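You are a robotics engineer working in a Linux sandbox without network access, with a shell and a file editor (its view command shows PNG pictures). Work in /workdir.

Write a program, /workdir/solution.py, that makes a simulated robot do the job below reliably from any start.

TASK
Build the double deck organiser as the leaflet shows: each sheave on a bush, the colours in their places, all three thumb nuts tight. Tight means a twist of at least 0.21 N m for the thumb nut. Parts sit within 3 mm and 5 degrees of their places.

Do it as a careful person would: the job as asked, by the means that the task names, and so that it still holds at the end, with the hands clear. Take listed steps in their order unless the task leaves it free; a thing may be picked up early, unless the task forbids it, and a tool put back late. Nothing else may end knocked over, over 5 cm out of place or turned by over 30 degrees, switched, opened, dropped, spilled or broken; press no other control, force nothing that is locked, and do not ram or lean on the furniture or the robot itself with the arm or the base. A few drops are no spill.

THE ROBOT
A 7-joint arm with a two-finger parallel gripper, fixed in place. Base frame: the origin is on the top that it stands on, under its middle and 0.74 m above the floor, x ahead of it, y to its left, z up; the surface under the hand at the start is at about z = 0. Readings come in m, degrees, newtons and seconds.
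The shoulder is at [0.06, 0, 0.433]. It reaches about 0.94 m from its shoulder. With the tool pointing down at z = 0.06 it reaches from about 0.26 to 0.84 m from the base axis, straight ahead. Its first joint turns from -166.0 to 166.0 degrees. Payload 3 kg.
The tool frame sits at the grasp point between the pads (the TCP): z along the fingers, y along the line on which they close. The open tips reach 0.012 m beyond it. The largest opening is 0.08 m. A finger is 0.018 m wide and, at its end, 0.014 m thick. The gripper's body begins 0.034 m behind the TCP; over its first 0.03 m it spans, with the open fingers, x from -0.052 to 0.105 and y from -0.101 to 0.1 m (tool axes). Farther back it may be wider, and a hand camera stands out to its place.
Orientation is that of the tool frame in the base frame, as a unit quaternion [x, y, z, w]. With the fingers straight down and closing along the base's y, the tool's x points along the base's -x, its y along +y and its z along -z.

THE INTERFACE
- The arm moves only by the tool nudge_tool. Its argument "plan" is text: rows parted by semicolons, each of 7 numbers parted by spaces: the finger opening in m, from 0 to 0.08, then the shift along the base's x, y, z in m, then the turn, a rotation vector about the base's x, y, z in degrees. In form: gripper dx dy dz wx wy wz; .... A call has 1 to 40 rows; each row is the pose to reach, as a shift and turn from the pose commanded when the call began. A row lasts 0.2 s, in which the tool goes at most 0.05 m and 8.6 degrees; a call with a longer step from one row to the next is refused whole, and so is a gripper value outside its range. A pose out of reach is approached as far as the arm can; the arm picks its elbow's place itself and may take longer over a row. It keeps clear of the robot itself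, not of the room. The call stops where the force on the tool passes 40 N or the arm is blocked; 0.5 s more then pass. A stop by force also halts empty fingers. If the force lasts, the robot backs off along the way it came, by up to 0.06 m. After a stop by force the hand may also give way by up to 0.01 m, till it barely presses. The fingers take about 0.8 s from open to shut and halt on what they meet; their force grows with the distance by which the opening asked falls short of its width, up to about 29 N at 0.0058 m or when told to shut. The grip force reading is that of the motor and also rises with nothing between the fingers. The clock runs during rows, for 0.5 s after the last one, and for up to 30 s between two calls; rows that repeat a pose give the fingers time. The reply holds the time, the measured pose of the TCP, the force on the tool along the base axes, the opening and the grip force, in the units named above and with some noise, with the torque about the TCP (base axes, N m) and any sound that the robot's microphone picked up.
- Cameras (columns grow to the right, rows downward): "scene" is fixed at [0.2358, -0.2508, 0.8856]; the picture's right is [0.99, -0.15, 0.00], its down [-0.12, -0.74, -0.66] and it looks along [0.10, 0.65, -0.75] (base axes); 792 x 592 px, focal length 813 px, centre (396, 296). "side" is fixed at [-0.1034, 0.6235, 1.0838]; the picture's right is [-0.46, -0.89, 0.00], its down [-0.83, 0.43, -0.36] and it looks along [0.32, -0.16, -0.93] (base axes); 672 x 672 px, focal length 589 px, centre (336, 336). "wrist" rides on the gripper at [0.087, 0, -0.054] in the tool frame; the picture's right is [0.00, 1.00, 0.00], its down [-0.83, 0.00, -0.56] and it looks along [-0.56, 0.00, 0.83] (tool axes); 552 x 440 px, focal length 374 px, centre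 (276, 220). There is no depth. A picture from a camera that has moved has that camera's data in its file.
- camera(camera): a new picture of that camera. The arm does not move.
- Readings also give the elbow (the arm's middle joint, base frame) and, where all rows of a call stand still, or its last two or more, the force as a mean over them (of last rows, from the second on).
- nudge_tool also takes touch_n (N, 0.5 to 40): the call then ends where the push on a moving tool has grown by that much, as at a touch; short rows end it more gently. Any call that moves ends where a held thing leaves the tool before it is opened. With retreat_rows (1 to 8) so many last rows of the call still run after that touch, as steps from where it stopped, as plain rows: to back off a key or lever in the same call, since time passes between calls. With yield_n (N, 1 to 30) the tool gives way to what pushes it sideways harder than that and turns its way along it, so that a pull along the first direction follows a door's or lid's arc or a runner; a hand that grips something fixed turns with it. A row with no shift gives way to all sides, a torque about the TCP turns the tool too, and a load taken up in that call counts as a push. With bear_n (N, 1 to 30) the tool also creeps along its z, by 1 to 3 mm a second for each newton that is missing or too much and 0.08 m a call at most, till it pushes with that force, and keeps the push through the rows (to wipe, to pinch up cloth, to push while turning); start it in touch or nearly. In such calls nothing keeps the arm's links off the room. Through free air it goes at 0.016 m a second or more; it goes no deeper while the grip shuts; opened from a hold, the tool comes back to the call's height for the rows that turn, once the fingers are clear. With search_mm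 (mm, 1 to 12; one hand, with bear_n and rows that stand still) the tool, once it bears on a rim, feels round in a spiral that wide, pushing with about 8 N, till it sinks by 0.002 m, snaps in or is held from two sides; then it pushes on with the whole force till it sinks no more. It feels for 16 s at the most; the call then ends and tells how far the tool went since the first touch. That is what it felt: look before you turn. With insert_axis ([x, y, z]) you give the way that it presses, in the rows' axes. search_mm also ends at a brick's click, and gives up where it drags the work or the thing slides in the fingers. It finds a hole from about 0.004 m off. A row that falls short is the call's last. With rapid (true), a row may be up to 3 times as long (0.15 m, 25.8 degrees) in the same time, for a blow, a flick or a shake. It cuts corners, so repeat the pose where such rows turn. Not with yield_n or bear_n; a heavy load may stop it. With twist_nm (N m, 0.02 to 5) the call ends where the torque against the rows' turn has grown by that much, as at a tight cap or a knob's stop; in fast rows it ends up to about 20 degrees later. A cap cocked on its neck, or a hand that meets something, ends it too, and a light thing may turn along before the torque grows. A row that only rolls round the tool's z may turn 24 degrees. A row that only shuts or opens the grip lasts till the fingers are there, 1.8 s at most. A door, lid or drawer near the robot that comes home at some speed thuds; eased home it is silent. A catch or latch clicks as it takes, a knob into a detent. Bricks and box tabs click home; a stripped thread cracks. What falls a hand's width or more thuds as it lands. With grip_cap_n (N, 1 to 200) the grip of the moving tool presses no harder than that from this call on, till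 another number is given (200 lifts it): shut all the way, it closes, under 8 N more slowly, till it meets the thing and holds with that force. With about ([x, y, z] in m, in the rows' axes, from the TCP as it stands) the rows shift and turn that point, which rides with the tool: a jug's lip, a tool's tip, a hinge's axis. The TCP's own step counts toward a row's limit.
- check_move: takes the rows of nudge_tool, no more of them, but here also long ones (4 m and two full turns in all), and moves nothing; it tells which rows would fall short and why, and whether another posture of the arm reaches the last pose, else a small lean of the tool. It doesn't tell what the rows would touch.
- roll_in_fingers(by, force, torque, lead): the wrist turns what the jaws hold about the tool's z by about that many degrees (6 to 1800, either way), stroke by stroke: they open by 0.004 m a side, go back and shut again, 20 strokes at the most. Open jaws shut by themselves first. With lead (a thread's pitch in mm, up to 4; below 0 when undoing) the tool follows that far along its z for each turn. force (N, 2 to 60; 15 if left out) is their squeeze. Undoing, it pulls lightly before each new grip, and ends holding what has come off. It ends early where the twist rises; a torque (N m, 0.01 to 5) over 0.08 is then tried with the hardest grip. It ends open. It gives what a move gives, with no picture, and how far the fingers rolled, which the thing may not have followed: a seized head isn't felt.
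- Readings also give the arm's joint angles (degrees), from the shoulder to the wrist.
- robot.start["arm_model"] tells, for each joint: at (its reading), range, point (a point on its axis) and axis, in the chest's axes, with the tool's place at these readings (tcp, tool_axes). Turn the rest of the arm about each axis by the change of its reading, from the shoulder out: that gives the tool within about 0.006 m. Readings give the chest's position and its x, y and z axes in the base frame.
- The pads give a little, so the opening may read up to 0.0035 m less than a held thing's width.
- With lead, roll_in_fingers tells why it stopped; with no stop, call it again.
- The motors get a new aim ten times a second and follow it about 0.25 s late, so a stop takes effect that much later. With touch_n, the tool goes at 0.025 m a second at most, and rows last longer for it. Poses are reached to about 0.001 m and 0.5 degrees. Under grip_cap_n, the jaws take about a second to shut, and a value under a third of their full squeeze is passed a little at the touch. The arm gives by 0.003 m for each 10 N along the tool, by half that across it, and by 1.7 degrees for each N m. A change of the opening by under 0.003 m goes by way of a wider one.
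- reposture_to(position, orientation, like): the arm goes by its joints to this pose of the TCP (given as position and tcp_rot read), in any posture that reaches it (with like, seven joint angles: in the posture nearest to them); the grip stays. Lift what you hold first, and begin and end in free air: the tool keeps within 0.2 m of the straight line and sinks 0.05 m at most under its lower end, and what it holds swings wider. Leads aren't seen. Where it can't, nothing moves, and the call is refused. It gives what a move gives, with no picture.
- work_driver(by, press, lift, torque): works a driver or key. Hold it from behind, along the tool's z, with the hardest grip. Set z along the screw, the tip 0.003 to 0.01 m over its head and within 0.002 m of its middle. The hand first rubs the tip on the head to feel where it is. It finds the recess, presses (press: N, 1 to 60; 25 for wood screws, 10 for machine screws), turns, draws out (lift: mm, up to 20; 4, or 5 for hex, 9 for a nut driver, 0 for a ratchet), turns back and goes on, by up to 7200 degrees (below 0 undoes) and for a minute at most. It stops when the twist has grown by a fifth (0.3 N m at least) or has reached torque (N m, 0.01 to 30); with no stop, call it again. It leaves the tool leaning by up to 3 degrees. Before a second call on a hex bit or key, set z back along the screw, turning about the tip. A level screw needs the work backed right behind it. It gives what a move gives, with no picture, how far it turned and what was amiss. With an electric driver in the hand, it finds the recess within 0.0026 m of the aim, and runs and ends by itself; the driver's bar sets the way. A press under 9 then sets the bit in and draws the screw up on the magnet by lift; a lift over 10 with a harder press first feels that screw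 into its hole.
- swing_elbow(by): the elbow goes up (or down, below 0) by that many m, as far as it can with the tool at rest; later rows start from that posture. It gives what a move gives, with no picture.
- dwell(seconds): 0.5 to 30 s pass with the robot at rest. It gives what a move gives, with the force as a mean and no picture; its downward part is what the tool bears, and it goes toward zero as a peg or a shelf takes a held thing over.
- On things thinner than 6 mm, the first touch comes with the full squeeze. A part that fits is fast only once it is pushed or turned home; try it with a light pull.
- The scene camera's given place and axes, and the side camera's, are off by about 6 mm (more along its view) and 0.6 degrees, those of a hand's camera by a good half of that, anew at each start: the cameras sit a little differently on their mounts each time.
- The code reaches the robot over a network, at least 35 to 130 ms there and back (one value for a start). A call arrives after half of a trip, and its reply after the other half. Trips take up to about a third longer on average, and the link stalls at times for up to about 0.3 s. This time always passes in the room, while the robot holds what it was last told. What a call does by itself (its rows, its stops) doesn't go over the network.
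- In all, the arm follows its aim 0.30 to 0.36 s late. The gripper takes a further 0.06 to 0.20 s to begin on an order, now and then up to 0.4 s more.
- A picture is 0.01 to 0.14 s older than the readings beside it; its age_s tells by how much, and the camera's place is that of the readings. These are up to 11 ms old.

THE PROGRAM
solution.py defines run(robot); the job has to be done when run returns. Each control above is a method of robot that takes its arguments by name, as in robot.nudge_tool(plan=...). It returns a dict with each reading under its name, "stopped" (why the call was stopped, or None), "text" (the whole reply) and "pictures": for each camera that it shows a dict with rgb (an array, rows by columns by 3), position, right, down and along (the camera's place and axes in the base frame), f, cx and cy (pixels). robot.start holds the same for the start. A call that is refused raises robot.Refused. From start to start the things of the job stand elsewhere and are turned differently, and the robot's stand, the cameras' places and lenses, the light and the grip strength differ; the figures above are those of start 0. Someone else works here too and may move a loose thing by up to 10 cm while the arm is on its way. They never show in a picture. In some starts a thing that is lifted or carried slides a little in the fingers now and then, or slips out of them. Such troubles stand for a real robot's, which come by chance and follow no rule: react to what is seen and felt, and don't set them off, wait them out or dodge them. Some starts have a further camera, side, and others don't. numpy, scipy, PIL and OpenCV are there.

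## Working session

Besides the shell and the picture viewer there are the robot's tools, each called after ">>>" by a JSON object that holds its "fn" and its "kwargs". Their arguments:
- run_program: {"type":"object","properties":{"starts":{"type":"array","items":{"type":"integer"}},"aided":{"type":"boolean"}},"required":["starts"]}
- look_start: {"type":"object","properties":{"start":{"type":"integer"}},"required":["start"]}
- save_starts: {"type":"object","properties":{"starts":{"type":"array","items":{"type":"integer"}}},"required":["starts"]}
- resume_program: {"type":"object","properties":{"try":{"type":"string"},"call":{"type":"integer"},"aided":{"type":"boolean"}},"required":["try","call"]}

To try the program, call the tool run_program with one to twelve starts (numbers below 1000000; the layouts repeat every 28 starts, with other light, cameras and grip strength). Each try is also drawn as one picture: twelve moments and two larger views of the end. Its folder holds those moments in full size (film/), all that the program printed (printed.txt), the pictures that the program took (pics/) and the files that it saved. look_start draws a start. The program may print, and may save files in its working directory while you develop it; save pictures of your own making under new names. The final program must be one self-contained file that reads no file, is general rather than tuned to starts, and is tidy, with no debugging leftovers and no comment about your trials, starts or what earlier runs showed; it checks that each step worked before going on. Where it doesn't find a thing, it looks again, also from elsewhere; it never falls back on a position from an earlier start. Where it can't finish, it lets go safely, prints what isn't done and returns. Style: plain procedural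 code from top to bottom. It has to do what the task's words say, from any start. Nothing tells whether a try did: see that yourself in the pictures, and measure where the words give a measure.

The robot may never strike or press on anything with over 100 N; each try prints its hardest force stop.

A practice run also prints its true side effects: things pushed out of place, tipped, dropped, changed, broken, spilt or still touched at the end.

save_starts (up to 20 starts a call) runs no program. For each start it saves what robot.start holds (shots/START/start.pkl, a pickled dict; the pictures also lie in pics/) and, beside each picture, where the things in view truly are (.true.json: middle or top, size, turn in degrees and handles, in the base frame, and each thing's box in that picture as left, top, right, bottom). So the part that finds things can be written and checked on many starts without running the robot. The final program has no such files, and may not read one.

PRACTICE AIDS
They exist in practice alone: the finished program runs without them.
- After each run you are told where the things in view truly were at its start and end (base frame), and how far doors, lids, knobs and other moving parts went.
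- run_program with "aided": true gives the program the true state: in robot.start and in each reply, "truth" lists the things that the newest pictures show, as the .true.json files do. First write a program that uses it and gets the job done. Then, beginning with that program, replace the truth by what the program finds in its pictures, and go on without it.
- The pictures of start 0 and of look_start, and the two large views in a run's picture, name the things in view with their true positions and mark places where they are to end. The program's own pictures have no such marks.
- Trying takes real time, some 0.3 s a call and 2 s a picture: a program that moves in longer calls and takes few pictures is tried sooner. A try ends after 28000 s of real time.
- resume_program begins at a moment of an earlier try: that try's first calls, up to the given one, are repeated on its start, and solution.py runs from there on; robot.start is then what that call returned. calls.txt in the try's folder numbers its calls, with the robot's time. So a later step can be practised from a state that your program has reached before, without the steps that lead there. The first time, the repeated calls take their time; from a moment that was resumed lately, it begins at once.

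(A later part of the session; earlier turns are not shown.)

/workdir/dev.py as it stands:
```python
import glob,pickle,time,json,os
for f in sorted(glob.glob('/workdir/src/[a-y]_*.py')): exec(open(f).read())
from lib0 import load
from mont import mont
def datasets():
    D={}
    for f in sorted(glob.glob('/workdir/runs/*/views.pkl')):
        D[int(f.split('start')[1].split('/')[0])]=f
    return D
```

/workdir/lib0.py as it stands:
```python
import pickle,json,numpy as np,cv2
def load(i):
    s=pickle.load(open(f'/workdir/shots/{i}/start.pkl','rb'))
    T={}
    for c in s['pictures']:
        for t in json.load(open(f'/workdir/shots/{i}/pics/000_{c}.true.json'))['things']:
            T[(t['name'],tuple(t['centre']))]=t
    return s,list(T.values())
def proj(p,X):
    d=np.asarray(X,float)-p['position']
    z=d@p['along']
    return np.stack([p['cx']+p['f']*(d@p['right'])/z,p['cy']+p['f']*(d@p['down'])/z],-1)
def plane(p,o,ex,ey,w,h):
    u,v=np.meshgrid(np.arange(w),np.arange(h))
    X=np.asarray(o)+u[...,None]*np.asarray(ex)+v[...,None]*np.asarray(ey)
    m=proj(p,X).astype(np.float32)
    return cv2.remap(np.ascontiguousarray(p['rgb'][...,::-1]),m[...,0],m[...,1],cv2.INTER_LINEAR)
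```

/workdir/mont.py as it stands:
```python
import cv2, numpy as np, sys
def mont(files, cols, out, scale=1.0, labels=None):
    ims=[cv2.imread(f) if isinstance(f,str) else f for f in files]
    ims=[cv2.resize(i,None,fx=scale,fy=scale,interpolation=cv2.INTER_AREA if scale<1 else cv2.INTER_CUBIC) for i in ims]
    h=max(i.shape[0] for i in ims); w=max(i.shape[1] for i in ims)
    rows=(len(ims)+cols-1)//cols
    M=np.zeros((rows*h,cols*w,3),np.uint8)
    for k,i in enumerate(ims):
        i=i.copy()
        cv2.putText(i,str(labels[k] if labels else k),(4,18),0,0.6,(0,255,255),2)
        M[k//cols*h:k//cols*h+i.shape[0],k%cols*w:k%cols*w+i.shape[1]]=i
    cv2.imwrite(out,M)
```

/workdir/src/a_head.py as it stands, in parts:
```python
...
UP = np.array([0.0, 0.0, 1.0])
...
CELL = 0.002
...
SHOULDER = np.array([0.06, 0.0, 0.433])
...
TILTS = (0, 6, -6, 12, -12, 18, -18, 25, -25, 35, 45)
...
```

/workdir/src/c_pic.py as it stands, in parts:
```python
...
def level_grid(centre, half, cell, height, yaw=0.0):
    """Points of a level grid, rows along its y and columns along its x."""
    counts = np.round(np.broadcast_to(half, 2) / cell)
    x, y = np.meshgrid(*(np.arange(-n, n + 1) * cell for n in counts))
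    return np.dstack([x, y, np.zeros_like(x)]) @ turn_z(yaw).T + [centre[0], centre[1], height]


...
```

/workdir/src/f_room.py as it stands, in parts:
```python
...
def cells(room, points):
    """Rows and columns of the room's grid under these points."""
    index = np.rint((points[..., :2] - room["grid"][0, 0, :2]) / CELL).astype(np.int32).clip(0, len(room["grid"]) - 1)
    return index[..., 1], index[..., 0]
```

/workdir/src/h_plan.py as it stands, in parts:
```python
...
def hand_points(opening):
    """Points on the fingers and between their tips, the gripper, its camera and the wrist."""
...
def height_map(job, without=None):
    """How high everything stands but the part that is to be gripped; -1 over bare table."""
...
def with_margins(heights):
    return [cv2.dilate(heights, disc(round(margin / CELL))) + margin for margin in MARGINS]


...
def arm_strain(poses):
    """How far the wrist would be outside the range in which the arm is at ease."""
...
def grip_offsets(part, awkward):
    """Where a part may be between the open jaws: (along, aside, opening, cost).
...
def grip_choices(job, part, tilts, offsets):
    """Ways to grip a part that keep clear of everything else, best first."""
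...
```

>>> {"fn": "run_program", "kwargs": {"starts": [0,3,26,23], "aided": true}}

```text
start 0: the program ran to its end; ended at 1049 s after 454 calls; force stops 0; side effects: none; picture: runs/016_start0/film.png
truly, at the start (base frame, m): axle bush middle [0.061, 0.574, 0.008], turned 21.0 degrees; red sheave middle [0.236, 0.342, 0.007], turned -104.0 degrees; axle bush middle [0.335, 0.692, 0.008], turned -141.0 degrees; white sheave middle [0.529, 0.153, 0.007], turned 35.0 degrees; axle bush middle [0.436, 0.439, 0.008], turned 156.0 degrees; green sheave middle [0.065, 0.437, 0.007], turned 167.0 degrees; middle plate middle [0.19, 0.501, 0.017], turned -90.0 degrees; axle bush middle [0.39, 0.678, 0.008], turned 3.0 degrees; yellow sheave middle [0.226, 0.195, 0.007], turned -13.0 degrees; axle bush middle [0.205, 0.664, 0.008], turned 20.0 degrees; blue sheave middle [0.337, 0.225, 0.007], turned 124.0 degrees; axle bush middle [0.396, 0.627, 0.008], turned -69.0 degrees; black sheave middle [0.14, 0.304, 0.007], turned -123.0 degrees; cover plate middle [0.264, 0.5, 0.017], turned -90.0 degrees; thumb nut middle [0.284, 0.668, 0.008], turned 70.0 degrees; thumb nut middle [0.413, 0.251, 0.008], turned -103.0 degrees
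truly, at the end (base frame, m): axle bush middle [0.375, 0.364, 0.051], turned 17.0 degrees; red sheave middle [0.375, 0.488, 0.029], turned -104.0 degrees; axle bush middle [0.375, 0.488, 0.05], turned -130.0 degrees; white sheave middle [0.375, 0.426, 0.029], turned 66.0 degrees; axle bush middle [0.375, 0.488, 0.029], turned -116.0 degrees; green sheave middle [0.375, 0.364, 0.029], turned 167.0 degrees; middle plate middle [0.375, 0.425, 0.04], turned -90.0 degrees; axle bush middle [0.375, 0.364, 0.03], turned -12.0 degrees; yellow sheave middle [0.375, 0.488, 0.05], turned 112.0 degrees; axle bush middle [0.375, 0.425, 0.05], turned 19.0 degrees; blue sheave middle [0.375, 0.426, 0.05], turned 90.0 degrees; axle bush middle [0.375, 0.425, 0.03], turned -99.0 degrees; black sheave middle [0.375, 0.364, 0.05], turned -138.0 degrees; cover plate middle [0.375, 0.425, 0.061], turned -90.0 degrees; thumb nut middle [0.375, 0.487, 0.071], turned 68.0 degrees; thumb nut middle [0.413, 0.251, 0.008], turned -103.0 degrees
not done: nut, nut, nut

start 3: the program ran to its end; ended at 377 s after 231 calls; force stops 0; side effects: none; picture: runs/016_start3/film.png
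truly, at the start (base frame, m): axle bush middle [0.662, 0.295, 0.008], turned 115.0 degrees; red sheave middle [0.37, 0.004, 0.007], turned -155.0 degrees; axle bush middle [0.55, 0.307, 0.008], turned -52.0 degrees; white sheave middle [0.457, -0.139, 0.007], turned 38.0 degrees; axle bush middle [0.654, 0.166, 0.008], turned -13.0 degrees; green sheave middle [0.245, 0.146, 0.007], turned 156.0 degrees; middle plate middle [0.438, 0.16, 0.017], turned -126.0 degrees; axle bush middle [0.707, 0.264, 0.008], turned -168.0 degrees; yellow sheave middle [0.275, -0.029, 0.007], turned 11.0 degrees; axle bush middle [0.604, 0.302, 0.008], turned -26.0 degrees; blue sheave middle [0.361, -0.125, 0.007], turned -108.0 degrees; axle bush middle [0.728, 0.205, 0.008], turned 170.0 degrees; black sheave middle [0.29, 0.081, 0.007], turned -125.0 degrees; cover plate middle [0.498, 0.117, 0.017], turned -126.0 degrees; thumb nut middle [0.473, 0.424, 0.008], turned -49.0 degrees; thumb nut middle [0.435, 0.265, 0.008], turned 41.0 degrees
truly, at the end (base frame, m): axle bush middle [0.662, 0.295, 0.008], turned 115.0 degrees; red sheave middle [0.61, 0.079, 0.029], turned -154.0 degrees; axle bush middle [0.55, 0.307, 0.008], turned -52.0 degrees; white sheave middle [0.566, 0.035, 0.029], turned 78.0 degrees; axle bush middle [0.61, 0.079, 0.03], turned 15.0 degrees; green sheave middle [0.522, -0.009, 0.029], turned 77.0 degrees; middle plate middle [0.566, 0.036, 0.063], turned -135.0 degrees; axle bush middle [0.522, -0.008, 0.03], turned -151.0 degrees; yellow sheave middle [0.275, -0.029, 0.007], turned 11.0 degrees; axle bush middle [0.604, 0.302, 0.008], turned -26.0 degrees; blue sheave middle [0.361, -0.125, 0.007], turned -108.0 degrees; axle bush middle [0.566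, 0.035, 0.03], turned 170.0 degrees; black sheave middle [0.29, 0.081, 0.007], turned -125.0 degrees; cover plate middle [0.498, 0.117, 0.017], turned -126.0 degrees; thumb nut middle [0.473, 0.424, 0.008], turned -49.0 degrees; thumb nut middle [0.435, 0.265, 0.008], turned 41.0 degrees
not done: middle plate, bush, bush, bush, yellow sheave, blue sheave, black sheave, cover plate, nut, nut, nut

start 26: the program ran to its end; ended at 642 s after 390 calls; force stops 0; side effects: none; picture: runs/016_start26/film.png
truly, at the start (base frame, m): axle bush middle [0.189, -0.246, 0.008], turned 112.0 degrees; red sheave middle [0.253, -0.266, 0.007], turned -172.0 degrees; axle bush middle [0.578, -0.411, 0.008], turned 110.0 degrees; white sheave middle [0.128, -0.475, 0.007], turned 27.0 degrees; axle bush middle [0.605, -0.326, 0.008], turned -148.0 degrees; green sheave middle [0.197, -0.182, 0.007], turned 175.0 degrees; middle plate middle [0.408, -0.188, 0.017], turned -172.0 degrees; axle bush middle [0.694, -0.536, 0.008], turned -99.0 degrees; yellow sheave middle [0.272, -0.342, 0.007], turned -69.0 degrees; axle bush middle [0.484, -0.092, 0.008], turned 120.0 degrees; blue sheave middle [0.218, -0.421, 0.007], turned 101.0 degrees; axle bush middle [0.654, -0.337, 0.008], turned -32.0 degrees; black sheave middle [0.242, -0.088, 0.007], turned -20.0 degrees; cover plate middle [0.419, -0.261, 0.017], turned -172.0 degrees; thumb nut middle [0.529, -0.12, 0.008], turned 169.0 degrees; thumb nut middle [0.626, -0.412, 0.008], turned -113.0 degrees
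truly, at the end (base frame, m): axle bush middle [0.425, -0.375, 0.051], turned -105.0 degrees; red sheave middle [0.487, -0.375, 0.029], turned -149.0 degrees; axle bush middle [0.487, -0.375, 0.03], turned 166.0 degrees; white sheave middle [0.425, -0.374, 0.029], turned 42.0 degrees; axle bush middle [0.425, -0.375, 0.03], turned -149.0 degrees; green sheave middle [0.363, -0.374, 0.029], turned 90.0 degrees; middle plate middle [0.426, -0.374, 0.04], turned -180.0 degrees; axle bush middle [0.694, -0.536, 0.008], turned -99.0 degrees; yellow sheave middle [0.272, -0.342, 0.007], turned -69.0 degrees; axle bush middle [0.487, -0.375, 0.051], turned 120.0 degrees; blue sheave middle [0.218, -0.421, 0.007], turned 101.0 degrees; axle bush middle [0.364, -0.375, 0.03], turned -30.0 degrees; black sheave middle [0.242, -0.088, 0.007], turned -20.0 degrees; cover plate middle [0.419, -0.261, 0.017], turned -172.0 degrees; thumb nut middle [0.529, -0.12, 0.008], turned 169.0 degrees; thumb nut middle [0.626, -0.412, 0.008], turned -113.0 degrees
the middle plate has slid in the fingers
the bush has slid in the fingers
not done: bush, yellow sheave, blue sheave, black sheave, cover plate, nut, nut, nut

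start 23: the program ran to its end; ended at 748 s after 452 calls; force stops 0; side effects: none; picture: runs/016_start23/film.png
truly, at the start (base frame, m): axle bush middle [0.51, 0.275, 0.008], turned 66.0 degrees; red sheave middle [0.377, 0.003, 0.007], turned -150.0 degrees; axle bush middle [0.82, 0.096, 0.008], turned -143.0 degrees; white sheave middle [0.326, -0.079, 0.007], turned -20.0 degrees; axle bush middle [0.543, 0.248, 0.008], turned 29.0 degrees; green sheave middle [0.212, 0.033, 0.007], turned -108.0 degrees; middle plate middle [0.449, 0.155, 0.017], turned -132.0 degrees; axle bush middle [0.494, 0.376, 0.008], turned -74.0 degrees; yellow sheave middle [0.44, -0.119, 0.007], turned -120.0 degrees; axle bush middle [0.483, 0.324, 0.008], turned 84.0 degrees; blue sheave middle [0.344, 0.229, 0.007], turned 18.0 degrees; axle bush middle [0.416, 0.369, 0.008], turned -69.0 degrees; black sheave middle [0.298, 0.071, 0.007], turned -50.0 degrees; cover plate middle [0.504, 0.105, 0.017], turned -132.0 degrees; thumb nut middle [0.62, 0.355, 0.008], turned -7.0 degrees; thumb nut middle [0.63, 0.207, 0.008], turned 55.0 degrees
truly, at the end (base frame, m): axle bush middle [0.566, 0.036, 0.03], turned 50.0 degrees; red sheave middle [0.61, 0.079, 0.029], turned -150.0 degrees; white sheave middle [0.566, 0.036, 0.029], turned -5.0 degrees; axle bush middle [0.61, 0.079, 0.03], turned 75.0 degrees; green sheave middle [0.523, -0.008, 0.029], turned 142.0 degrees; middle plate middle [0.566, 0.035, 0.04], turned -135.0 degrees; axle bush middle [0.566, 0.036, 0.051], turned -74.0 degrees; yellow sheave middle [0.61, 0.079, 0.05], turned -75.0 degrees; axle bush middle [0.61, 0.079, 0.051], turned 84.0 degrees; blue sheave middle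 [0.567, 0.036, 0.05], turned 18.0 degrees; axle bush middle [0.522, -0.008, 0.051], turned -69.0 degrees; black sheave middle [0.523, -0.008, 0.05], turned -49.0 degrees; cover plate middle [0.567, 0.036, 0.063], turned -135.0 degrees; thumb nut middle [0.62, 0.355, 0.008], turned -7.0 degrees; thumb nut middle [0.63, 0.207, 0.008], turned 55.0 degrees; thumb nut middle [0.748, 0.222, 0.008], turned -110.0 degrees
not done: cover plate, nut, nut, nut
```

```bash
cd /workdir; for d in runs/016_*; do echo $d; cat $d/printed.txt | tail -5; tail -1 $d/log.txt | cut -c1-100; done
```

```text
runs/016_start0
not done: nut, nut, nut
  454 nudge 7  t1049/1562 [0.3749, 0.4878, 0.1993] F[0.4, -0.3, -0.7] o0.0135 j7 -20 el 0.67  
runs/016_start23
not done: cover plate, nut, nut, nut
  452 nudge 7  t748/967 [0.5641, 0.0351, 0.2003] F[-0.7, -1.2, 0.4] o0.0136 j7 -24 el 0.70  
runs/016_start26
the middle plate has slid in the fingers
the bush has slid in the fingers
not done: bush, yellow sheave, blue sheave, black sheave, cover plate, nut, nut, nut
  390 nudge 7  t642/901 [0.4239, -0.3742, 0.2008] F[0.6, -0.6, -0.5] o0.0138 j7 -29 el 0.70  
runs/016_start3
not done: middle plate, bush, bush, bush, yellow sheave, blue sheave, black sheave, cover plate, nut, nut, nut
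  231 nudge 7  t377/533 [0.5667, 0.036, 0.2004] F[-0.1, 0.9, 0.5] o0.0137 j7 -22 el 0.70  
```

```bash
cd /workdir; echo S0; tail -42 runs/016_start0/log.txt | cut -c1-330; echo S3; tail -24 runs/016_start3/log.txt | cut -c1-170
```

```text
S0
  424 nudge 7  t701/942 [0.285, 0.6677, 0.1007] F[0.3, 0.3, -0.9] o0.027 j7 11 el 0.55  
  426 nudge 2  t703/944 [0.2856, 0.6679, 0.1142] F[0.6, 0.2, -0.7] o0.027 j7 11 el 0.56  
  427 nudge 11  t706/946 [0.3751, 0.4869, 0.1134] F[0.4, 0.4, -1.0] o0.027 j7 -23 el 0.63  
  428 nudge 4  t707/948 [0.3749, 0.4875, 0.0998] F[0.2, -0.1, -0.8] o0.027 j7 -22 el 0.62  
#91 inhand shift=[-0.35 -0.35 -0.  ] score=0.63
  430 nudge 7 {'touch_n': 8.0} t710/951 [0.3749, 0.4873, 0.0871] F[-0.1, -0.8, 0.5] o0.027 j7 -22 el 0.62 stopped in row 7: TOUCH 
#92 insert name=nut under=0.0717 force=[-0.1, -0.8, 0.5] off=[-0.2  0.1  0.7]
  431 roll_ 1 {'by': 1800, 'force': 15, 'torque': 0.3, 'lead': 1.25} t778/1016 [0.375, 0.4871, 0.0844] F[-0.1, -0.8, -0.5] o0.0429 j7 119 el 0.61  
#93 roll text=['fingers rolled: 1070.0'] stopped=None pose=[  0.375    0.4871   0.0844 -80.5059   0.2624]
  432 roll_ 1 {'by': 1800, 'force': 15, 'torque': 0.3, 'lead': 1.25} t843/1074 [0.3748, 0.4871, 0.0809] F[-0.4, -0.2, 0.8] o0.0419 j7 119 el 0.61  
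#94 roll text=['fingers rolled: 900.0'] stopped=None pose=[  0.3748   0.4871   0.0809 -80.7546   0.8205]
  433 roll_ 1 {'by': 1800, 'force': 15, 'torque': 0.3, 'lead': 1.25} t894/1176 [0.3751, 0.4871, 0.0794] F[-0.2, 0.6, -0.6] o0.0418 j7 11 el 0.61 the twist at the wrist rose to the torque asked for 
#95 roll text=['fingers rolled: 399.0'] stopped=the twist at the wrist rose to the torque asked for pose=[ 0.3751  0.4871  0.0794 57.2317 -0.4755]
  434 nudge 1  t895/1183 [0.375, 0.4872, 0.0794] F[0.7, 0.2, 0.0] o0.0268 j7 11 el 0.61  
  435 nudge 30 {'twist_nm': 0.24} t899/1197 [0.3749, 0.4871, 0.0794] F[0.1, -0.3, 0.2] o0.0268 j7 13 el 0.61 stopped in row 10: the torque grew by the amount asked; the commanded pose is now the measured one 
#96 twist twist=0.11 before=-0.12 turned=-1.7947952552149715 stopped=stopped in row 10: the torque grew by the amount asked; the commanded pose is now the measured one opening=0.0268
  436 nudge 1  t900/1199 [0.3749, 0.4871, 0.0793] F[0.0, -0.1, 0.7] o0.0405 j7 13 el 0.61  
  437 roll_ 1 {'by': 1800, 'force': 15, 'torque': 0.3, 'lead': 1.25} t942/1321 [0.3749, 0.4872, 0.0794] F[0.8, 0.5, 0.1] o0.0418 j7 15 el 0.61 the twist at the wrist rose to the torque asked for 
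#97 roll text=['fingers rolled: 356.0'] stopped=the twist at the wrist rose to the torque asked for pose=[ 0.3749  0.4872  0.0794 53.9996 -0.9208]
  438 nudge 1  t944/1327 [0.375, 0.4872, 0.0794] F[-0.5, -0.2, -0.3] o0.0267 j7 15 el 0.61  
  439 nudge 30 {'twist_nm': 0.24} t945/1335 [0.3749, 0.4872, 0.0794] F[0.8, -0.2, 0.9] o0.0267 j7 15 el 0.61 stopped in row 4: the torque grew by the amount asked; the commanded pose is now the measured one 
#98 twist twist=-0.13 before=0.14 turned=-0.2562157863996859 stopped=stopped in row 4: the torque grew by the amount asked; the commanded pose is now the measured one opening=0.0267
  440 nudge 1  t946/1338 [0.3749, 0.4872, 0.0793] F[0.5, -0.4, 0.5] o0.0398 j7 15 el 0.61  
  441 roll_ 1 {'by': 1800, 'force': 15, 'torque': 0.3, 'lead': 1.25} t976/1434 [0.3751, 0.4879, 0.0794] F[0.4, -0.3, -0.5] o0.0417 j7 15 el 0.61 the twist at the wrist rose to the torque asked for 
#99 roll text=['fingers rolled: 175.0'] stopped=the twist at the wrist rose to the torque asked for pose=[ 0.3751  0.4879  0.0794 53.8968 -1.0236]
  442 nudge 1  t978/1441 [0.3751, 0.4879, 0.0794] F[0.8, -0.5, 0.8] o0.0266 j7 15 el 0.61  
  443 nudge 30 {'twist_nm': 0.24} t981/1457 [0.3751, 0.4879, 0.0794] F[-0.1, -0.2, -0.7] o0.0266 j7 16 el 0.61 stopped in row 10: the torque grew by the amount asked; the commanded pose is now the measured one 
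#100 twist twist=-0.03 before=-0.01 turned=-1.5373713286666941 stopped=stopped in row 10: the torque grew by the amount asked; the commanded pose is now the measured one opening=0.0266
  444 nudge 1  t983/1461 [0.3751, 0.4879, 0.0793] F[0.6, 0.2, -1.3] o0.0393 j7 16 el 0.61  
  445 roll_ 1 {'by': 1800, 'force': 15, 'torque': 0.3, 'lead': 1.25} t1034/1543 [0.3748, 0.4867, 0.0792] F[0.4, 0.0, -0.2] o0.0416 j7 -8 el 0.61 the twist at the wrist rose to the torque asked for 
#101 roll text=['fingers rolled: 502.0'] stopped=the twist at the wrist rose to the torque asked for pose=[ 0.3748  0.4867  0.0792 82.7023 -1.2381]
  446 nudge 1  t1035/1546 [0.3748, 0.4868, 0.0793] F[-0.4, 0.1, 0.7] o0.0267 j7 -8 el 0.61  
  447 nudge 30 {'twist_nm': 0.24} t1037/1551 [0.3748, 0.4868, 0.0793] F[0.2, 0.1, -0.5] o0.0267 j7 -8 el 0.61 stopped in row 4: the torque grew by the amount asked; the commanded pose is now the measured one 
#102 twist twist=-0.21 before=0.06 turned=-0.49401565043032747 stopped=stopped in row 4: the torque grew by the amount asked; the commanded pose is now the measured one opening=0.0267
  448 nudge 1  t1039/1553 [0.3748, 0.4868, 0.0792] F[0.2, -0.2, -0.4] o0.0398 j7 -8 el 0.61  
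  449 nudge 3  t1040/1554 [0.375, 0.487, 0.1087] F[-1.1, 0.8, -0.7] o0.0398 j7 -16 el 0.62  
  450 nudge 2  t1041/1555 [0.375, 0.4871, 0.1087] F[0.5, -0.3, 0.1] o0.0135 j7 -16 el 0.62  
  451 nudge 1  t1042/1555 [0.375, 0.4871, 0.1088] F[0.7, -0.1, -0.5] o0.0135 j7 -16 el 0.62  
  452 nudge 11 {'touch_n': 6.0} t1045/1559 [0.3755, 0.487, 0.0911] F[0.3, 0.3, 0.2] o0.0135 j7 -15 el 0.61 stopped in row 11: TOUCH 
#103 feel name=nut excess=0.1 force=[0.3, 0.3, 0.2]
  453 nudge 3  t1047/1561 [0.3758, 0.486, 0.1199] F[-0.4, 0.1, -0.8] o0.0135 j7 -16 el 0.63  
  454 nudge 7  t1049/1562 [0.3749, 0.4878, 0.1993] F[0.4, -0.3, -0.7] o0.0135 j7 -20 el 0.67  
S3
  211 nudge 2  t343/484 [0.4384, 0.1589, 0.1106] F[-0.6, -0.1, 0.4] o0.0457 j7 8 el 0.68  
  212 nudge 2  t344/485 [0.4379, 0.16, 0.1104] F[-0.1, -0.3, -0.5] o0.0457 j7 8 el 0.68  
#44 grip name=middle plate cost=2.5 aside=0.0 pose=[ 0.4375  0.1602  0.0255 54.3     0.    ]
  213 nudge 5 {'touch_n': 6.0} t347/487 [0.438, 0.1592, 0.0458] F[0.4, -0.5, -0.3] o0.0457 j7 20 el 0.63  
  214 nudge 7 {'touch_n': 4.0} t349/489 [0.4362, 0.1603, 0.0258] F[-0.4, -0.3, 0.8] o0.0457 j7 24 el 0.61  
  215 nudge 1  t351/492 [0.4362, 0.1604, 0.0258] F[-0.7, 0.4, -0.5] o0.0397 j7 24 el 0.61  
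#45 inhand shift=[-0.21 -0.03 -0.  ] score=0.74
  217 nudge 7  t354/500 [0.436, 0.1586, 0.1112] F[-0.3, 0.5, -1.0] o0.0397 j7 7 el 0.68  
  219 nudge 9  t356/505 [0.5649, 0.0346, 0.1081] F[-0.9, -0.4, -0.9] o0.0397 j7 -11 el 0.65  
  220 nudge 2  t358/507 [0.5661, 0.0346, 0.1089] F[-0.5, -0.3, -1.1] o0.0397 j7 -11 el 0.65  
  221 nudge 4  t359/510 [0.5653, 0.0352, 0.097] F[0.0, 0.1, -1.6] o0.0397 j7 -10 el 0.64  
#46 inhand shift=[-0.21  0.21 -0.  ] score=0.63
  223 nudge 24 {'touch_n': 8.0} t363/519 [0.5656, 0.0356, 0.072] F[0.1, 0.0, 0.6] o0.0397 j7 -8 el 0.62 stopped in row 16: TOUCH 
#47 insert name=middle plate under=0.0602 force=[0.1, 0.0, 0.6] off=[ 0.2  0.8 23.2]
  224 nudge 12 {'touch_n': 8.0} t365/521 [0.5656, 0.0355, 0.072] F[-0.2, -0.8, 0.4] o0.0397 j7 -9 el 0.62 stopped in row 4: TOUCH 
#48 insert name=middle plate under=0.0602 force=[-0.2, -0.8, 0.4] off=[ 0.  -0.1 23.2]
  225 nudge 1  t367/523 [0.5662, 0.0364, 0.072] F[-0.4, -0.1, 0.0] o0.0479 j7 -9 el 0.62  
  226 nudge 2  t368/524 [0.5662, 0.0371, 0.0892] F[0.4, 0.2, -0.3] o0.0479 j7 -10 el 0.64  
  227 nudge 2  t369/526 [0.5653, 0.0356, 0.0898] F[-0.4, -0.2, -0.5] o0.0137 j7 -10 el 0.63  
  228 nudge 1  t370/527 [0.5653, 0.0356, 0.0898] F[0.1, 0.3, 0.1] o0.0137 j7 -10 el 0.63  
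  229 nudge 19 {'touch_n': 6.0} t373/529 [0.5661, 0.0338, 0.0783] F[0.3, -0.8, -0.6] o0.0138 j7 -9 el 0.63 stopped in row 9: TOUCH 
#49 feel name=middle plate excess=23.3 force=[0.3, -0.8, -0.6]
  230 nudge 4  t374/532 [0.5668, 0.0353, 0.1217] F[-0.2, 0.4, 0.2] o0.0137 j7 -13 el 0.66  
  231 nudge 7  t377/533 [0.5667, 0.036, 0.2004] F[-0.1, 0.9, 0.5] o0.0137 j7 -22 el 0.70  
```

```bash
cd /workdir; echo S23; tail -22 runs/016_start23/log.txt | cut -c1-170; echo S26; grep '^#' runs/016_start26/log.txt | tail -42 | cut -c1-150; tail -14 runs/016_start26/log.txt | cut -c1-150
```

```text
S23
#87 close shift=[-0.1 -0.1  0. ] score=0.8
  434 nudge 2  t718/945 [0.4827, 0.1075, 0.1116] F[0.1, 0.5, 0.3] o0.0796 j7 -3 el 0.68  
#88 grip name=cover plate cost=11.1 aside=-0.017 pose=[ 0.4831  0.1073  0.0255 47.7     0.    ]
  435 nudge 5 {'touch_n': 6.0} t722/946 [0.4831, 0.1081, 0.046] F[0.0, 0.0, -0.1] o0.0796 j7 6 el 0.63  
  436 nudge 7 {'touch_n': 4.0} t724/947 [0.4832, 0.1064, 0.0253] F[0.2, 0.4, 0.3] o0.0796 j7 8 el 0.61  
  437 nudge 1  t726/949 [0.4832, 0.1064, 0.0253] F[-0.9, 0.2, 0.1] o0.0396 j7 8 el 0.61  
#89 inhand shift=[-1.8  -0.2  -0.01] score=0.72
  439 nudge 7  t728/952 [0.4841, 0.106, 0.1095] F[-0.2, -0.3, -1.3] o0.0396 j7 -2 el 0.68  
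  441 nudge 6  t730/954 [0.5582, 0.0263, 0.1091] F[-0.5, -0.7, -1.2] o0.0396 j7 -15 el 0.65  
  442 nudge 2  t732/955 [0.557, 0.0264, 0.1086] F[0.3, -0.1, -0.9] o0.0396 j7 -15 el 0.65  
  443 nudge 4  t733/956 [0.5576, 0.0258, 0.0951] F[-0.2, 0.9, -1.3] o0.0396 j7 -14 el 0.64  
#90 inhand shift=[-1.66 -0.25 -0.  ] score=0.75
  445 nudge 13 {'touch_n': 8.0} t737/960 [0.5564, 0.0255, 0.0713] F[-1.8, -3.1, 3.6] o0.0396 j7 -11 el 0.63  
#91 insert name=cover plate under=0.06 force=[-1.8, -3.1, 3.6] off=[-0.3 -0.9  2. ]
  446 nudge 1  t738/961 [0.5564, 0.0256, 0.0712] F[0.4, -0.4, 0.1] o0.0476 j7 -11 el 0.63  
  447 nudge 3  t740/962 [0.5563, 0.027, 0.0949] F[-0.5, 0.6, -1.0] o0.0476 j7 -13 el 0.64  
  448 nudge 2  t741/963 [0.5647, 0.0358, 0.094] F[-0.9, 0.2, 1.0] o0.0136 j7 -13 el 0.64  
  449 nudge 1  t742/963 [0.5647, 0.0358, 0.094] F[0.0, -0.5, -0.2] o0.0136 j7 -13 el 0.64  
  450 nudge 11 {'touch_n': 6.0} t744/965 [0.566, 0.0353, 0.0783] F[0.6, 0.5, 0.2] o0.0136 j7 -12 el 0.63 stopped in row 10: TOUCH 
#92 feel name=cover plate excess=2.3 force=[0.6, 0.5, 0.2]
  451 nudge 4  t746/966 [0.5652, 0.034, 0.1199] F[-0.1, -0.5, -0.3] o0.0136 j7 -15 el 0.66  
  452 nudge 7  t748/967 [0.5641, 0.0351, 0.2003] F[-0.7, -1.2, 0.4] o0.0136 j7 -24 el 0.70  
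S26
#34 feel name=red sheave excess=0.0 force=[0.0, 0.1, 2.4]
#35 close shift=[-0.9 -0.3  0. ] score=0.81
#36 grip name=white sheave cost=2.7 aside=0.0 pose=[  0.1268  -0.4745   0.015  -15.       0.    ]
#37 inhand shift=[-0.5   0.65  0.  ] score=0.45
#38 inhand shift=[-0.5   0.65  0.  ] score=0.44
#39 insert name=white sheave under=0.0307 force=[-2.5, -2.1, -0.1] off=[-0.4  0.1 -0.2]
#40 feel name=white sheave excess=0.3 force=[0.6, 0.4, 0.4]
#41 close shift=[-0.4 -1.5  0. ] score=0.84
#42 grip name=green sheave cost=1.3 aside=0.0 pose=[ 0.1965 -0.1832  0.015  85.      0.    ]
#43 inhand shift=[ 0.1  1.  -0. ] score=0.6
#44 inhand shift=[0.51 0.8  0.  ] score=0.57
#45 insert name=green sheave under=0.0313 force=[0.8, -0.4, -0.6] off=[ 0.3 -0.5  0.2]
#46 feel name=green sheave excess=0.3 force=[0.1, -0.4, -0.2]
#47 close shift=[-0.5 -0.3  0. ] score=0.73
#48 grip name=middle plate cost=2.5 aside=0.0 pose=[ 0.4074 -0.1876  0.0255  8.15    0.    ]
#49 inhand shift=[-0.1   0.34 -0.  ] score=0.74
#50 inhand shift=[ 4.15  1.66 -0.01] score=0.31
#51 close shift=[-1.1  1.   0. ] score=0.82
#52 grip name=middle plate cost=1.3 aside=0.0 pose=[ 0.3777 -0.0273  0.0138 -0.1253  0.    ]
#53 inhand shift=[-0.   0.5  0. ] score=0.82
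#54 inhand shift=[-0.65  0.5  -0.  ] score=0.57
#55 insert name=middle plate under=0.037 force=[-1.1, 0.3, 0.2] off=[ 0.1  0.1 -0. ]
#56 feel name=middle plate excess=0.1 force=[0.7, -0.6, 0.3]
#57 close shift=[0.5 0.2 0. ] score=0.85
#58 grip name=bush cost=1.3 aside=0.0 pose=[   0.1894   -0.2463    0.015  -145.        0.    ]
#59 inhand shift=[0. 0. 0.] score=0.67
#60 inhand shift=[6.6  0.98 0.01] score=0.45
#61 close shift=[ 0.2 -0.1  0. ] score=0.82
#62 grip name=bush cost=1.3 aside=0.0 pose=[ 0.4828 -0.0917  0.015  -0.      0.    ]
#63 inhand shift=[0.5  0.65 0.  ] score=0.56
#64 inhand shift=[0.5 0.5 0. ] score=0.61
#65 insert name=bush under=0.0764 force=[-0.2, -0.6, 0.3] off=[ 0.3  0.6 33.4]
#66 insert name=bush under=0.044 force=[-2.5, -2.7, 1.9] off=[-1.3 -1.   1. ]
#67 feel name=bush excess=0.3 force=[-0.3, 1.4, 0.5]
#68 close shift=[-0.6 -0.   0. ] score=0.79
#69 grip name=bush cost=1.3 aside=0.0 pose=[ 0.3703 -0.0903  0.015   0.      0.    ]
#70 inhand shift=[0.65 0.5  0.  ] score=0.58
#71 inhand shift=[0.65 0.65 0.  ] score=0.62
#72 insert name=bush under=0.0761 force=[-2.3, -1.8, -2.5] off=[-1.  -0.2 33.1]
#73 insert name=bush under=0.0759 force=[-2.5, -1.6, -1.3] off=[ 0.1 -0.1 32.9]
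#74 search stopped=stopped in row 3: it sank and bears again, or is held from two sides; the commanded pose is now the measured one under=0.043
#75 feel name=bush excess=0.2 force=[0.1, 0.6, 1.0]
  377 check would fall short: row 8 (row 8: the arm is stretched; short by 0.054 m and 0.0 degrees; no clear posture reaches the last pose from here)
  378 check would fall short: row 5 (row 5: the arm is stretched; short by 0.063 m and 0.0 degrees; no clear posture reaches the last pose from here)
  379 check would fall short: row 7 (row 7: the arm is stretched; short by 0.053 m and 0.0 degrees; no clear posture reaches the last pose from here)
  380 check would fall short: row 8 (row 8: the arm is stretched; short by 0.054 m and 0.0 degrees; no clear posture reaches the last pose from here)
  381 check would fall short: row 5 (row 5: the arm is stretched; short by 0.063 m and 0.0 degrees; no clear posture reaches the last pose from here)
  382 check would fall short: row 7 (row 7: the arm is stretched; short by 0.053 m and 0.0 degrees; no clear posture reaches the last pose from here)
  383 check would fall short: row 8 (row 8: the arm is stretched; short by 0.054 m and 0.0 degrees; no clear posture reaches the last pose from here)
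  384 check would fall short: row 5 (row 5: the arm is stretched; short by 0.063 m and 0.0 degrees; no clear posture reaches the last pose from here)
  385 check would fall short: row 7 (row 7: the arm is stretched; short by 0.053 m and 0.0 degrees; no clear posture reaches the last pose from here)
  386 check would fall short: row 8 (row 8: the arm is stretched; short by 0.054 m and 0.0 degrees; no clear posture reaches the last pose from here)
  387 check would fall short: row 5 (row 5: the arm is stretched; short by 0.063 m and 0.0 degrees; no clear posture reaches the last pose from here)
  388 check would fall short: row 7 (row 7: the arm is stretched; short by 0.053 m and 0.0 degrees; no clear posture reaches the last pose from here)
  389 check would fall short: row 8 (row 8: the arm is stretched; short by 0.054 m and 0.0 degrees; no clear posture reaches the last pose from here)
  390 nudge 7  t642/901 [0.4239, -0.3742, 0.2008] F[0.6, -0.6, -0.5] o0.0138 j7 -29 el 0.70  
```

```bash
cd /workdir; cat > t2.py <<'E'
exec(open('dev.py').read())
o=[]
for f in ('016_start3/d005_inhand','016_start3/d046_inhand','016_start26/d049_inhand','016_start26/d050_inhand','016_start26/d059_inhand','016_start26/d060_inhand'):
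    d=pickle.load(open(f'runs/{f}.pkl','rb')); o.append(d['view']['rgb'][...,::-1].copy())
    print(f,[ (t['name'],t['centre'],t['tilt'],t['yaw']) for t in d['truth'] if np.linalg.norm(t['centre']-d['view']['tcp'])<.03], np.round(d['view']['tcp'],4))
mont(o,3,'v/a.png',1.15)
E
python3 t2.py
```

```text
016_start3/d005_inhand [('axle bush', [0.61, 0.081, 0.091], 0, 6.0)] [0.6097 0.0803 0.0986]
016_start3/d046_inhand [('middle plate', [0.566, 0.036, 0.088], 0, -135.0)] [0.5653 0.0352 0.097 ]
016_start26/d049_inhand [('middle plate', [0.408, -0.187, 0.017], 0, -172.0)] [ 0.4069 -0.1874  0.0257]
016_start26/d050_inhand [('middle plate', [0.426, -0.374, 0.083], 0, 180.0)] [ 0.4249 -0.3742  0.0952]
016_start26/d059_inhand [('axle bush', [0.19, -0.247, 0.008], 1, 112.0)] [ 0.19   -0.2463  0.0146]
016_start26/d060_inhand [('axle bush', [0.486, -0.375, 0.088], 0, -105.0)] [ 0.4863 -0.3748  0.0979]
```

View /workdir/v/a.png

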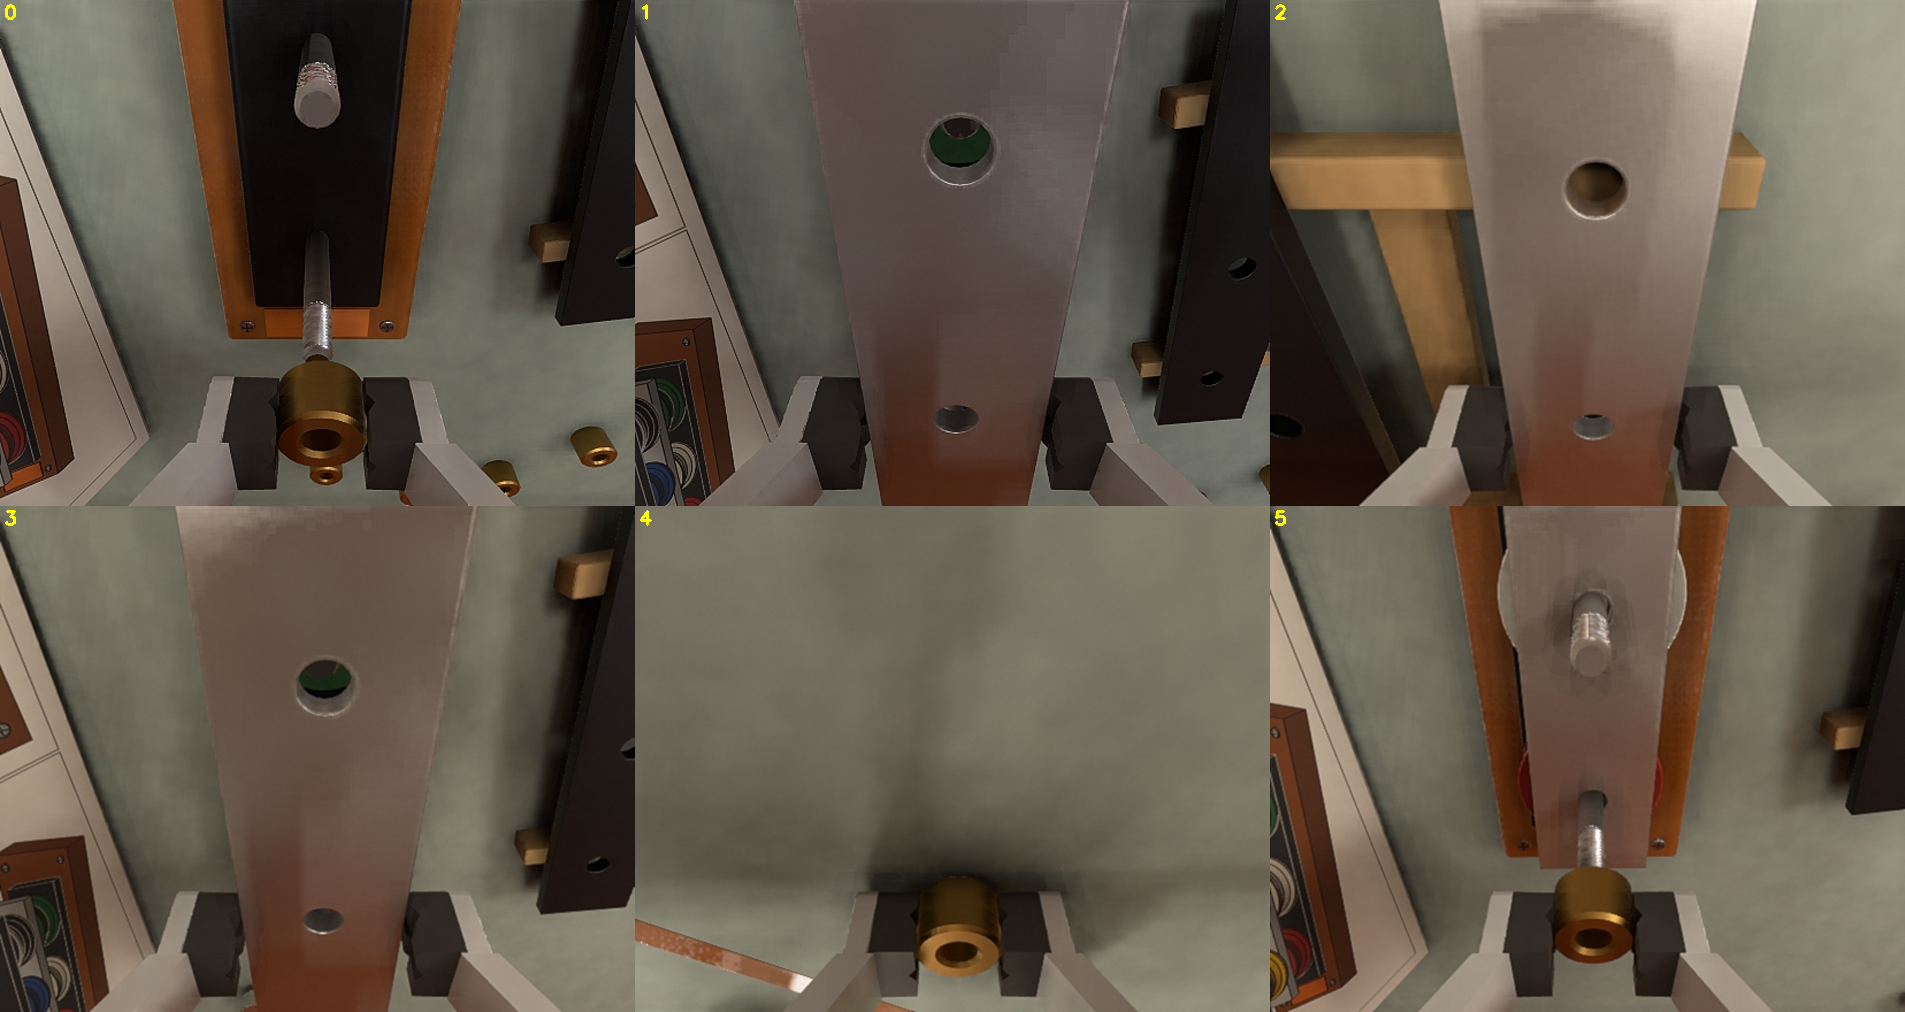

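```bash
cd /workdir && cat > t4.py <<'E'
exec(open('dev.py').read())
d=pickle.load(open('runs/016_start26/d001_survey.pkl','rb')); R=d['room']; P=d['found']; B=d['base']
R['grid']=level_grid(B,.66,CELL,0.)
job={'base':B,'room':R,'parts':P,'racks':[],'built':[],'pose':np.array([0,0,0,0,0.])}
part=min(P,key=lambda p:np.linalg.norm(p['at'][:2]-[.694,-.536]))
print(B,part['at'])
for c in grip_choices(job,part,TILTS,grip_offsets(part,True))[:5]: print(c,arm_strain(c['pose'][None]))
r,c=cells(R,part['at']); print('wall',R['beyond'][r,c]); row=R['fixed'][r]; print('leaflet end',part['at'][0]-R['grid'][r,np.flatnonzero(row>0.1).max(),0], row.max())
def axes6(p): return Rotation.from_euler("ZYX",np.c_[p[:,3],p[:,4]+180,p[:,5]],degrees=True).as_matrix()
def wrist(pos,axes):
    flange = pos - 0.21 * axes[..., 2] - SHOULDER
    inward = -flange + axes[..., 2] * (flange * axes[..., 2]).sum(axis=1, keepdims=True)
    return np.linalg.norm(flange + 0.088 * inward / np.linalg.norm(inward, axis=1, keepdims=True), axis=1)
H=height_map(job,part); L=with_margins(H); res=[]
for aside in (0,.027,-.027,.0475,-.0475,.052,-.052):
  pts=hand_points(min(.08,.026+2*abs(aside))).astype(np.float32)
  for along in (0,.006,-.006):
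    for roll in (0,8,-8,16,-16,24,-24):
      for tilt in (0,4,-4,8,-8,12,-12,16,-16,20,-20,25,-25,30,40,50):
        yaws=np.arange(-180,180,5.)
        p=np.c_[np.zeros((len(yaws),3)),yaws,np.full(len(yaws),tilt),np.full(len(yaws),roll)]
        A=axes6(p); p[:,:3]=part['at']+(0.009 if abs(aside)<.04 else .022)*UP-A@[along,aside,.006]
        W=wrist(p[:,:3],A); g=W<.73
        if not g.any(): continue
        p,A,W=p[g],A[g],W[g]
        w=pts@A.transpose(0,2,1).astype(np.float32)+p[:,None,:3].astype(np.float32)
        lift=(0.003-w[...,2].min(axis=1)).clip(0); w[...,2]+=lift[:,None]
        u=np.ravel_multi_index(cells(R,w),H.shape)
        k=sum((w[...,2]>l.take(u)).all(axis=1) for l in L)*(lift<.005)
        for i in np.nonzero(k)[0]: res.append((round(float(W[i]),3),int(k[i]),aside,along,roll,tilt,round(p[i,3])))
res.sort()
print(len(res),res[:12]); print('  no roll',[r for r in res if r[4]==0][:6]); print('  grip',[r for r in res if abs(r[2])<.04][:6])
E
python3 t4.py; python3 -c "
from lib0 import load
s,T=load(26); print(s['arm_model'])"
```

```text
[ 0.4249 -0.3743  0.0247] [ 0.69296354 -0.53467434  0.        ]
{'cost': np.float64(14.537293794085183), 'pose': array([ 6.88963536e-01, -4.87174340e-01,  2.70000000e-02, -7.10542736e-15,
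        0.00000000e+00]), 'opening': 0.08, 'aside': -0.0475, 'hidden': np.False_} [0.05421617]
{'cost': np.float64(14.898952929599625), 'pose': array([ 0.69647865, -0.48730043,  0.02787502, -5.        , -6.        ]), 'opening': 0.08, 'aside': -0.0475, 'hidden': np.False_} [0.04477858]
{'cost': np.float64(18.698745619878572), 'pose': array([ 6.92336365e-01, -4.87174340e-01,  2.78750189e-02, -7.10542736e-15,
       -6.00000000e+00]), 'opening': 0.08, 'aside': -0.0475, 'hidden': np.False_} [0.04248432]
{'cost': np.float64(19.65855990944077), 'pose': array([ 6.88336365e-01, -4.87174340e-01,  2.78750189e-02, -7.10542736e-15,
       -6.00000000e+00]), 'opening': 0.08, 'aside': -0.0475, 'hidden': np.False_} [0.039482]
{'cost': np.float64(20.139619459428953), 'pose': array([ 6.96336365e-01, -4.87174340e-01,  2.78750189e-02, -7.10542736e-15,
       -6.00000000e+00]), 'opening': 0.08, 'aside': -0.0475, 'hidden': np.False_} [0.04549524]
wall -0.0450733
leaflet end 0.05606353606490522 0.11434666
48 [(0.701, 1, -0.052, -0.006, 8, -8, 0), (0.702, 2, -0.052, 0.006, 8, -12, 0), (0.705, 1, -0.052, -0.006, 8, -8, -5), (0.705, 2, -0.052, -0.006, 8, -4, 5), (0.705, 3, -0.052, 0, 8, -8, 0), (0.706, 1, -0.052, 0.006, 8, -12, -5), (0.708, 1, -0.0475, 0.006, 8, -12, -5), (0.708, 2, -0.0475, 0, 8, -8, 0), (0.709, 1, -0.052, -0.006, 8, -8, -10), (0.709, 2, -0.052, 0, 8, -8, -5), (0.709, 2, -0.052, 0, 8, -4, 5), (0.709, 2, -0.052, 0.006, 8, -8, 0)]
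  no roll [(0.715, 1, -0.052, 0, 0, -8, 0), (0.718, 1, -0.052, 0, 0, -8, -5), (0.72, 2, -0.052, 0.006, 0, -8, 0), (0.72, 3, -0.052, -0.006, 0, -4, 0), (0.723, 1, -0.0475, -0.006, 0, -4, 0), (0.723, 2, -0.052, -0.006, 0, -4, -5)]
  grip []
{'at': [-69.8, -14.87, -0.26, 143.8, -0.09, 51.07, -70.0], 'range': [[-164.0, 164.0], [-99.0, 99.0], [-164.0, 164.0], [6.0, 174.0], [-164.0, 164.0], [-33.0, 179.0], [-209.0, 119.0]], 'point': [[0.06, 0.0, 0.0], [0.06, 0.0, 0.0], [0.032, 0.0761, 0.3055], [0.0592, 0.0011, 0.3266], [0.179, -0.3283, 0.1495], [0.179, -0.3283, 0.1495], [0.2091, -0.411, 0.0425]], 'axis': [[0.0, 0.0, 1.0], [0.9385, 0.3453, 0.0], [-0.0886, 0.2408, 0.9665], [0.94, 0.3412, 0.0012], [0.2661, -0.7309, -0.6284], [0.9397, 0.3421, 0.0], [-0.0001, 0.0001, -1.0]], 'slides': [False, False, False, False, False, False, False], 'tcp': [0.2091, -0.411, -0.0575], 'tool_axes': [[-1.0, 0.0, 0.0001], [0.0, 1.0, 0.0001], [-0.0001, 0.0001, -1.0]]}
```

View /workdir/shots/26/pics/000_scene.png

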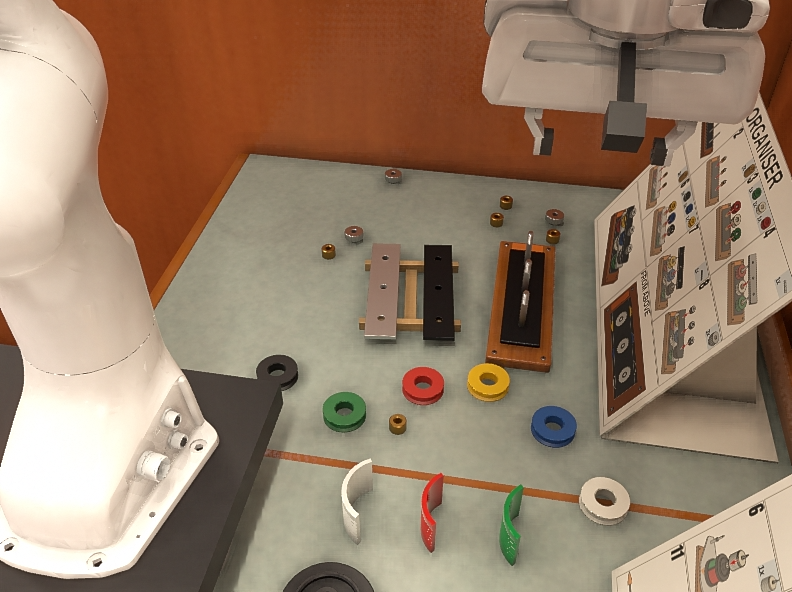

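```bash
cd /workdir && cat > t5.py <<'E'
exec(open('dev.py').read())
import collections,sys
S=collections.defaultdict(list)
for f in sorted(glob.glob(f'runs/{sys.argv[1]}_*/d*_inhand.pkl')):
    d=pickle.load(open(f,'rb')); v=d['view']
    if v['tcp'][2]>.04: continue
    T=[t for t in d['truth'] if d['part']['name'] in t['name'] and np.linalg.norm(t['centre']-v['tcp'])<.04]
    if not T: continue
    tr=(np.array(T[0]['centre'])-v['tcp'])@v['tool']
    S[d['part']['kind']].append([(d['offset'][0]-tr[0])*1e3,(d['offset'][0]-tr[0])*1e3+d['shift'][0],-tr[1]*1e3,d['shift'][1]-tr[1]*1e3])
for k,a in S.items(): print(k,len(a),'hover x, inhand x, 0 y, inhand y: mean',np.round(np.mean(a,0),2),'sd',np.round(np.std(a,0),2))
E
python3 t5.py 016; grep -h '^#.*insert' runs/016_start0/log.txt runs/016_start23/log.txt | awk '{print $3,$4,$5}' | tr '\n' ';' | sed 's/name=//g;s/under=//g;s/force=[^;]*//g'; grep -h "grip name" runs/016_start23/log.txt | cut -c1-120 | grep -v "cost=1\."
```

```text
bush 21 hover x, inhand x, 0 y, inhand y: mean [0.76 1.06 0.02 0.13] sd [0.55 0.56 0.28 0.42]
sheave 19 hover x, inhand x, 0 y, inhand y: mean [0.92 0.58 0.07 0.29] sd [0.45 0.52 0.24 0.46]
plate 7 hover x, inhand x, 0 y, inhand y: mean [ 0.71  0.19 -0.12 -0.08] sd [0.63 0.69 0.23 0.29]
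nut 1 hover x, inhand x, 0 y, inhand y: mean [-0.5  -0.78  0.19 -0.06] sd [0. 0. 0. 0.]
bush 0.0319 ;bush 0.0315 ;bush 0.0308 ;red sheave 0.031;white sheave 0.0314;green sheave 0.0311;middle plate 0.0373;bush 0.0585 ;bush 0.0429 ;bush 0.0433 ;bush 0.043 ;yellow sheave 0.0438;blue sheave 0.043;black sheave 0.0438;cover plate 0.0583;nut 0.0717 ;bush 0.0755 ;bush 0.0315 ;bush 0.0317 ;bush 0.0762 ;bush 0.0752 ;bush 0.075 ;red sheave 0.0347;red sheave 0.031;white sheave 0.0309;green sheave 0.0311;middle plate 0.0383;bush 0.043 ;bush 0.0585 ;bush 0.0443 ;bush 0.0754 ;bush 0.0433 ;yellow sheave 0.0431;blue sheave 0.0429;black sheave 0.0431;cover plate 0.06;#16 grip name=bush cost=6.3 aside=-0.027 pose=[ 0.8018  0.1167  0.015  40.      0.    ]
#32 grip name=white sheave cost=2.7 aside=0.0 pose=[ 0.3255 -0.0794  0.015  30.      0.    ]
#38 grip name=green sheave cost=3.8 aside=0.0 pose=[  0.2126   0.0321   0.015  155.       0.    ]
#44 grip name=middle plate cost=2.5 aside=0.0 pose=[ 0.4494  0.155   0.0255 47.7     0.    ]
#88 grip name=cover plate cost=11.1 aside=-0.017 pose=[ 0.4831  0.1073  0.0255 47.7     0.    ]
```

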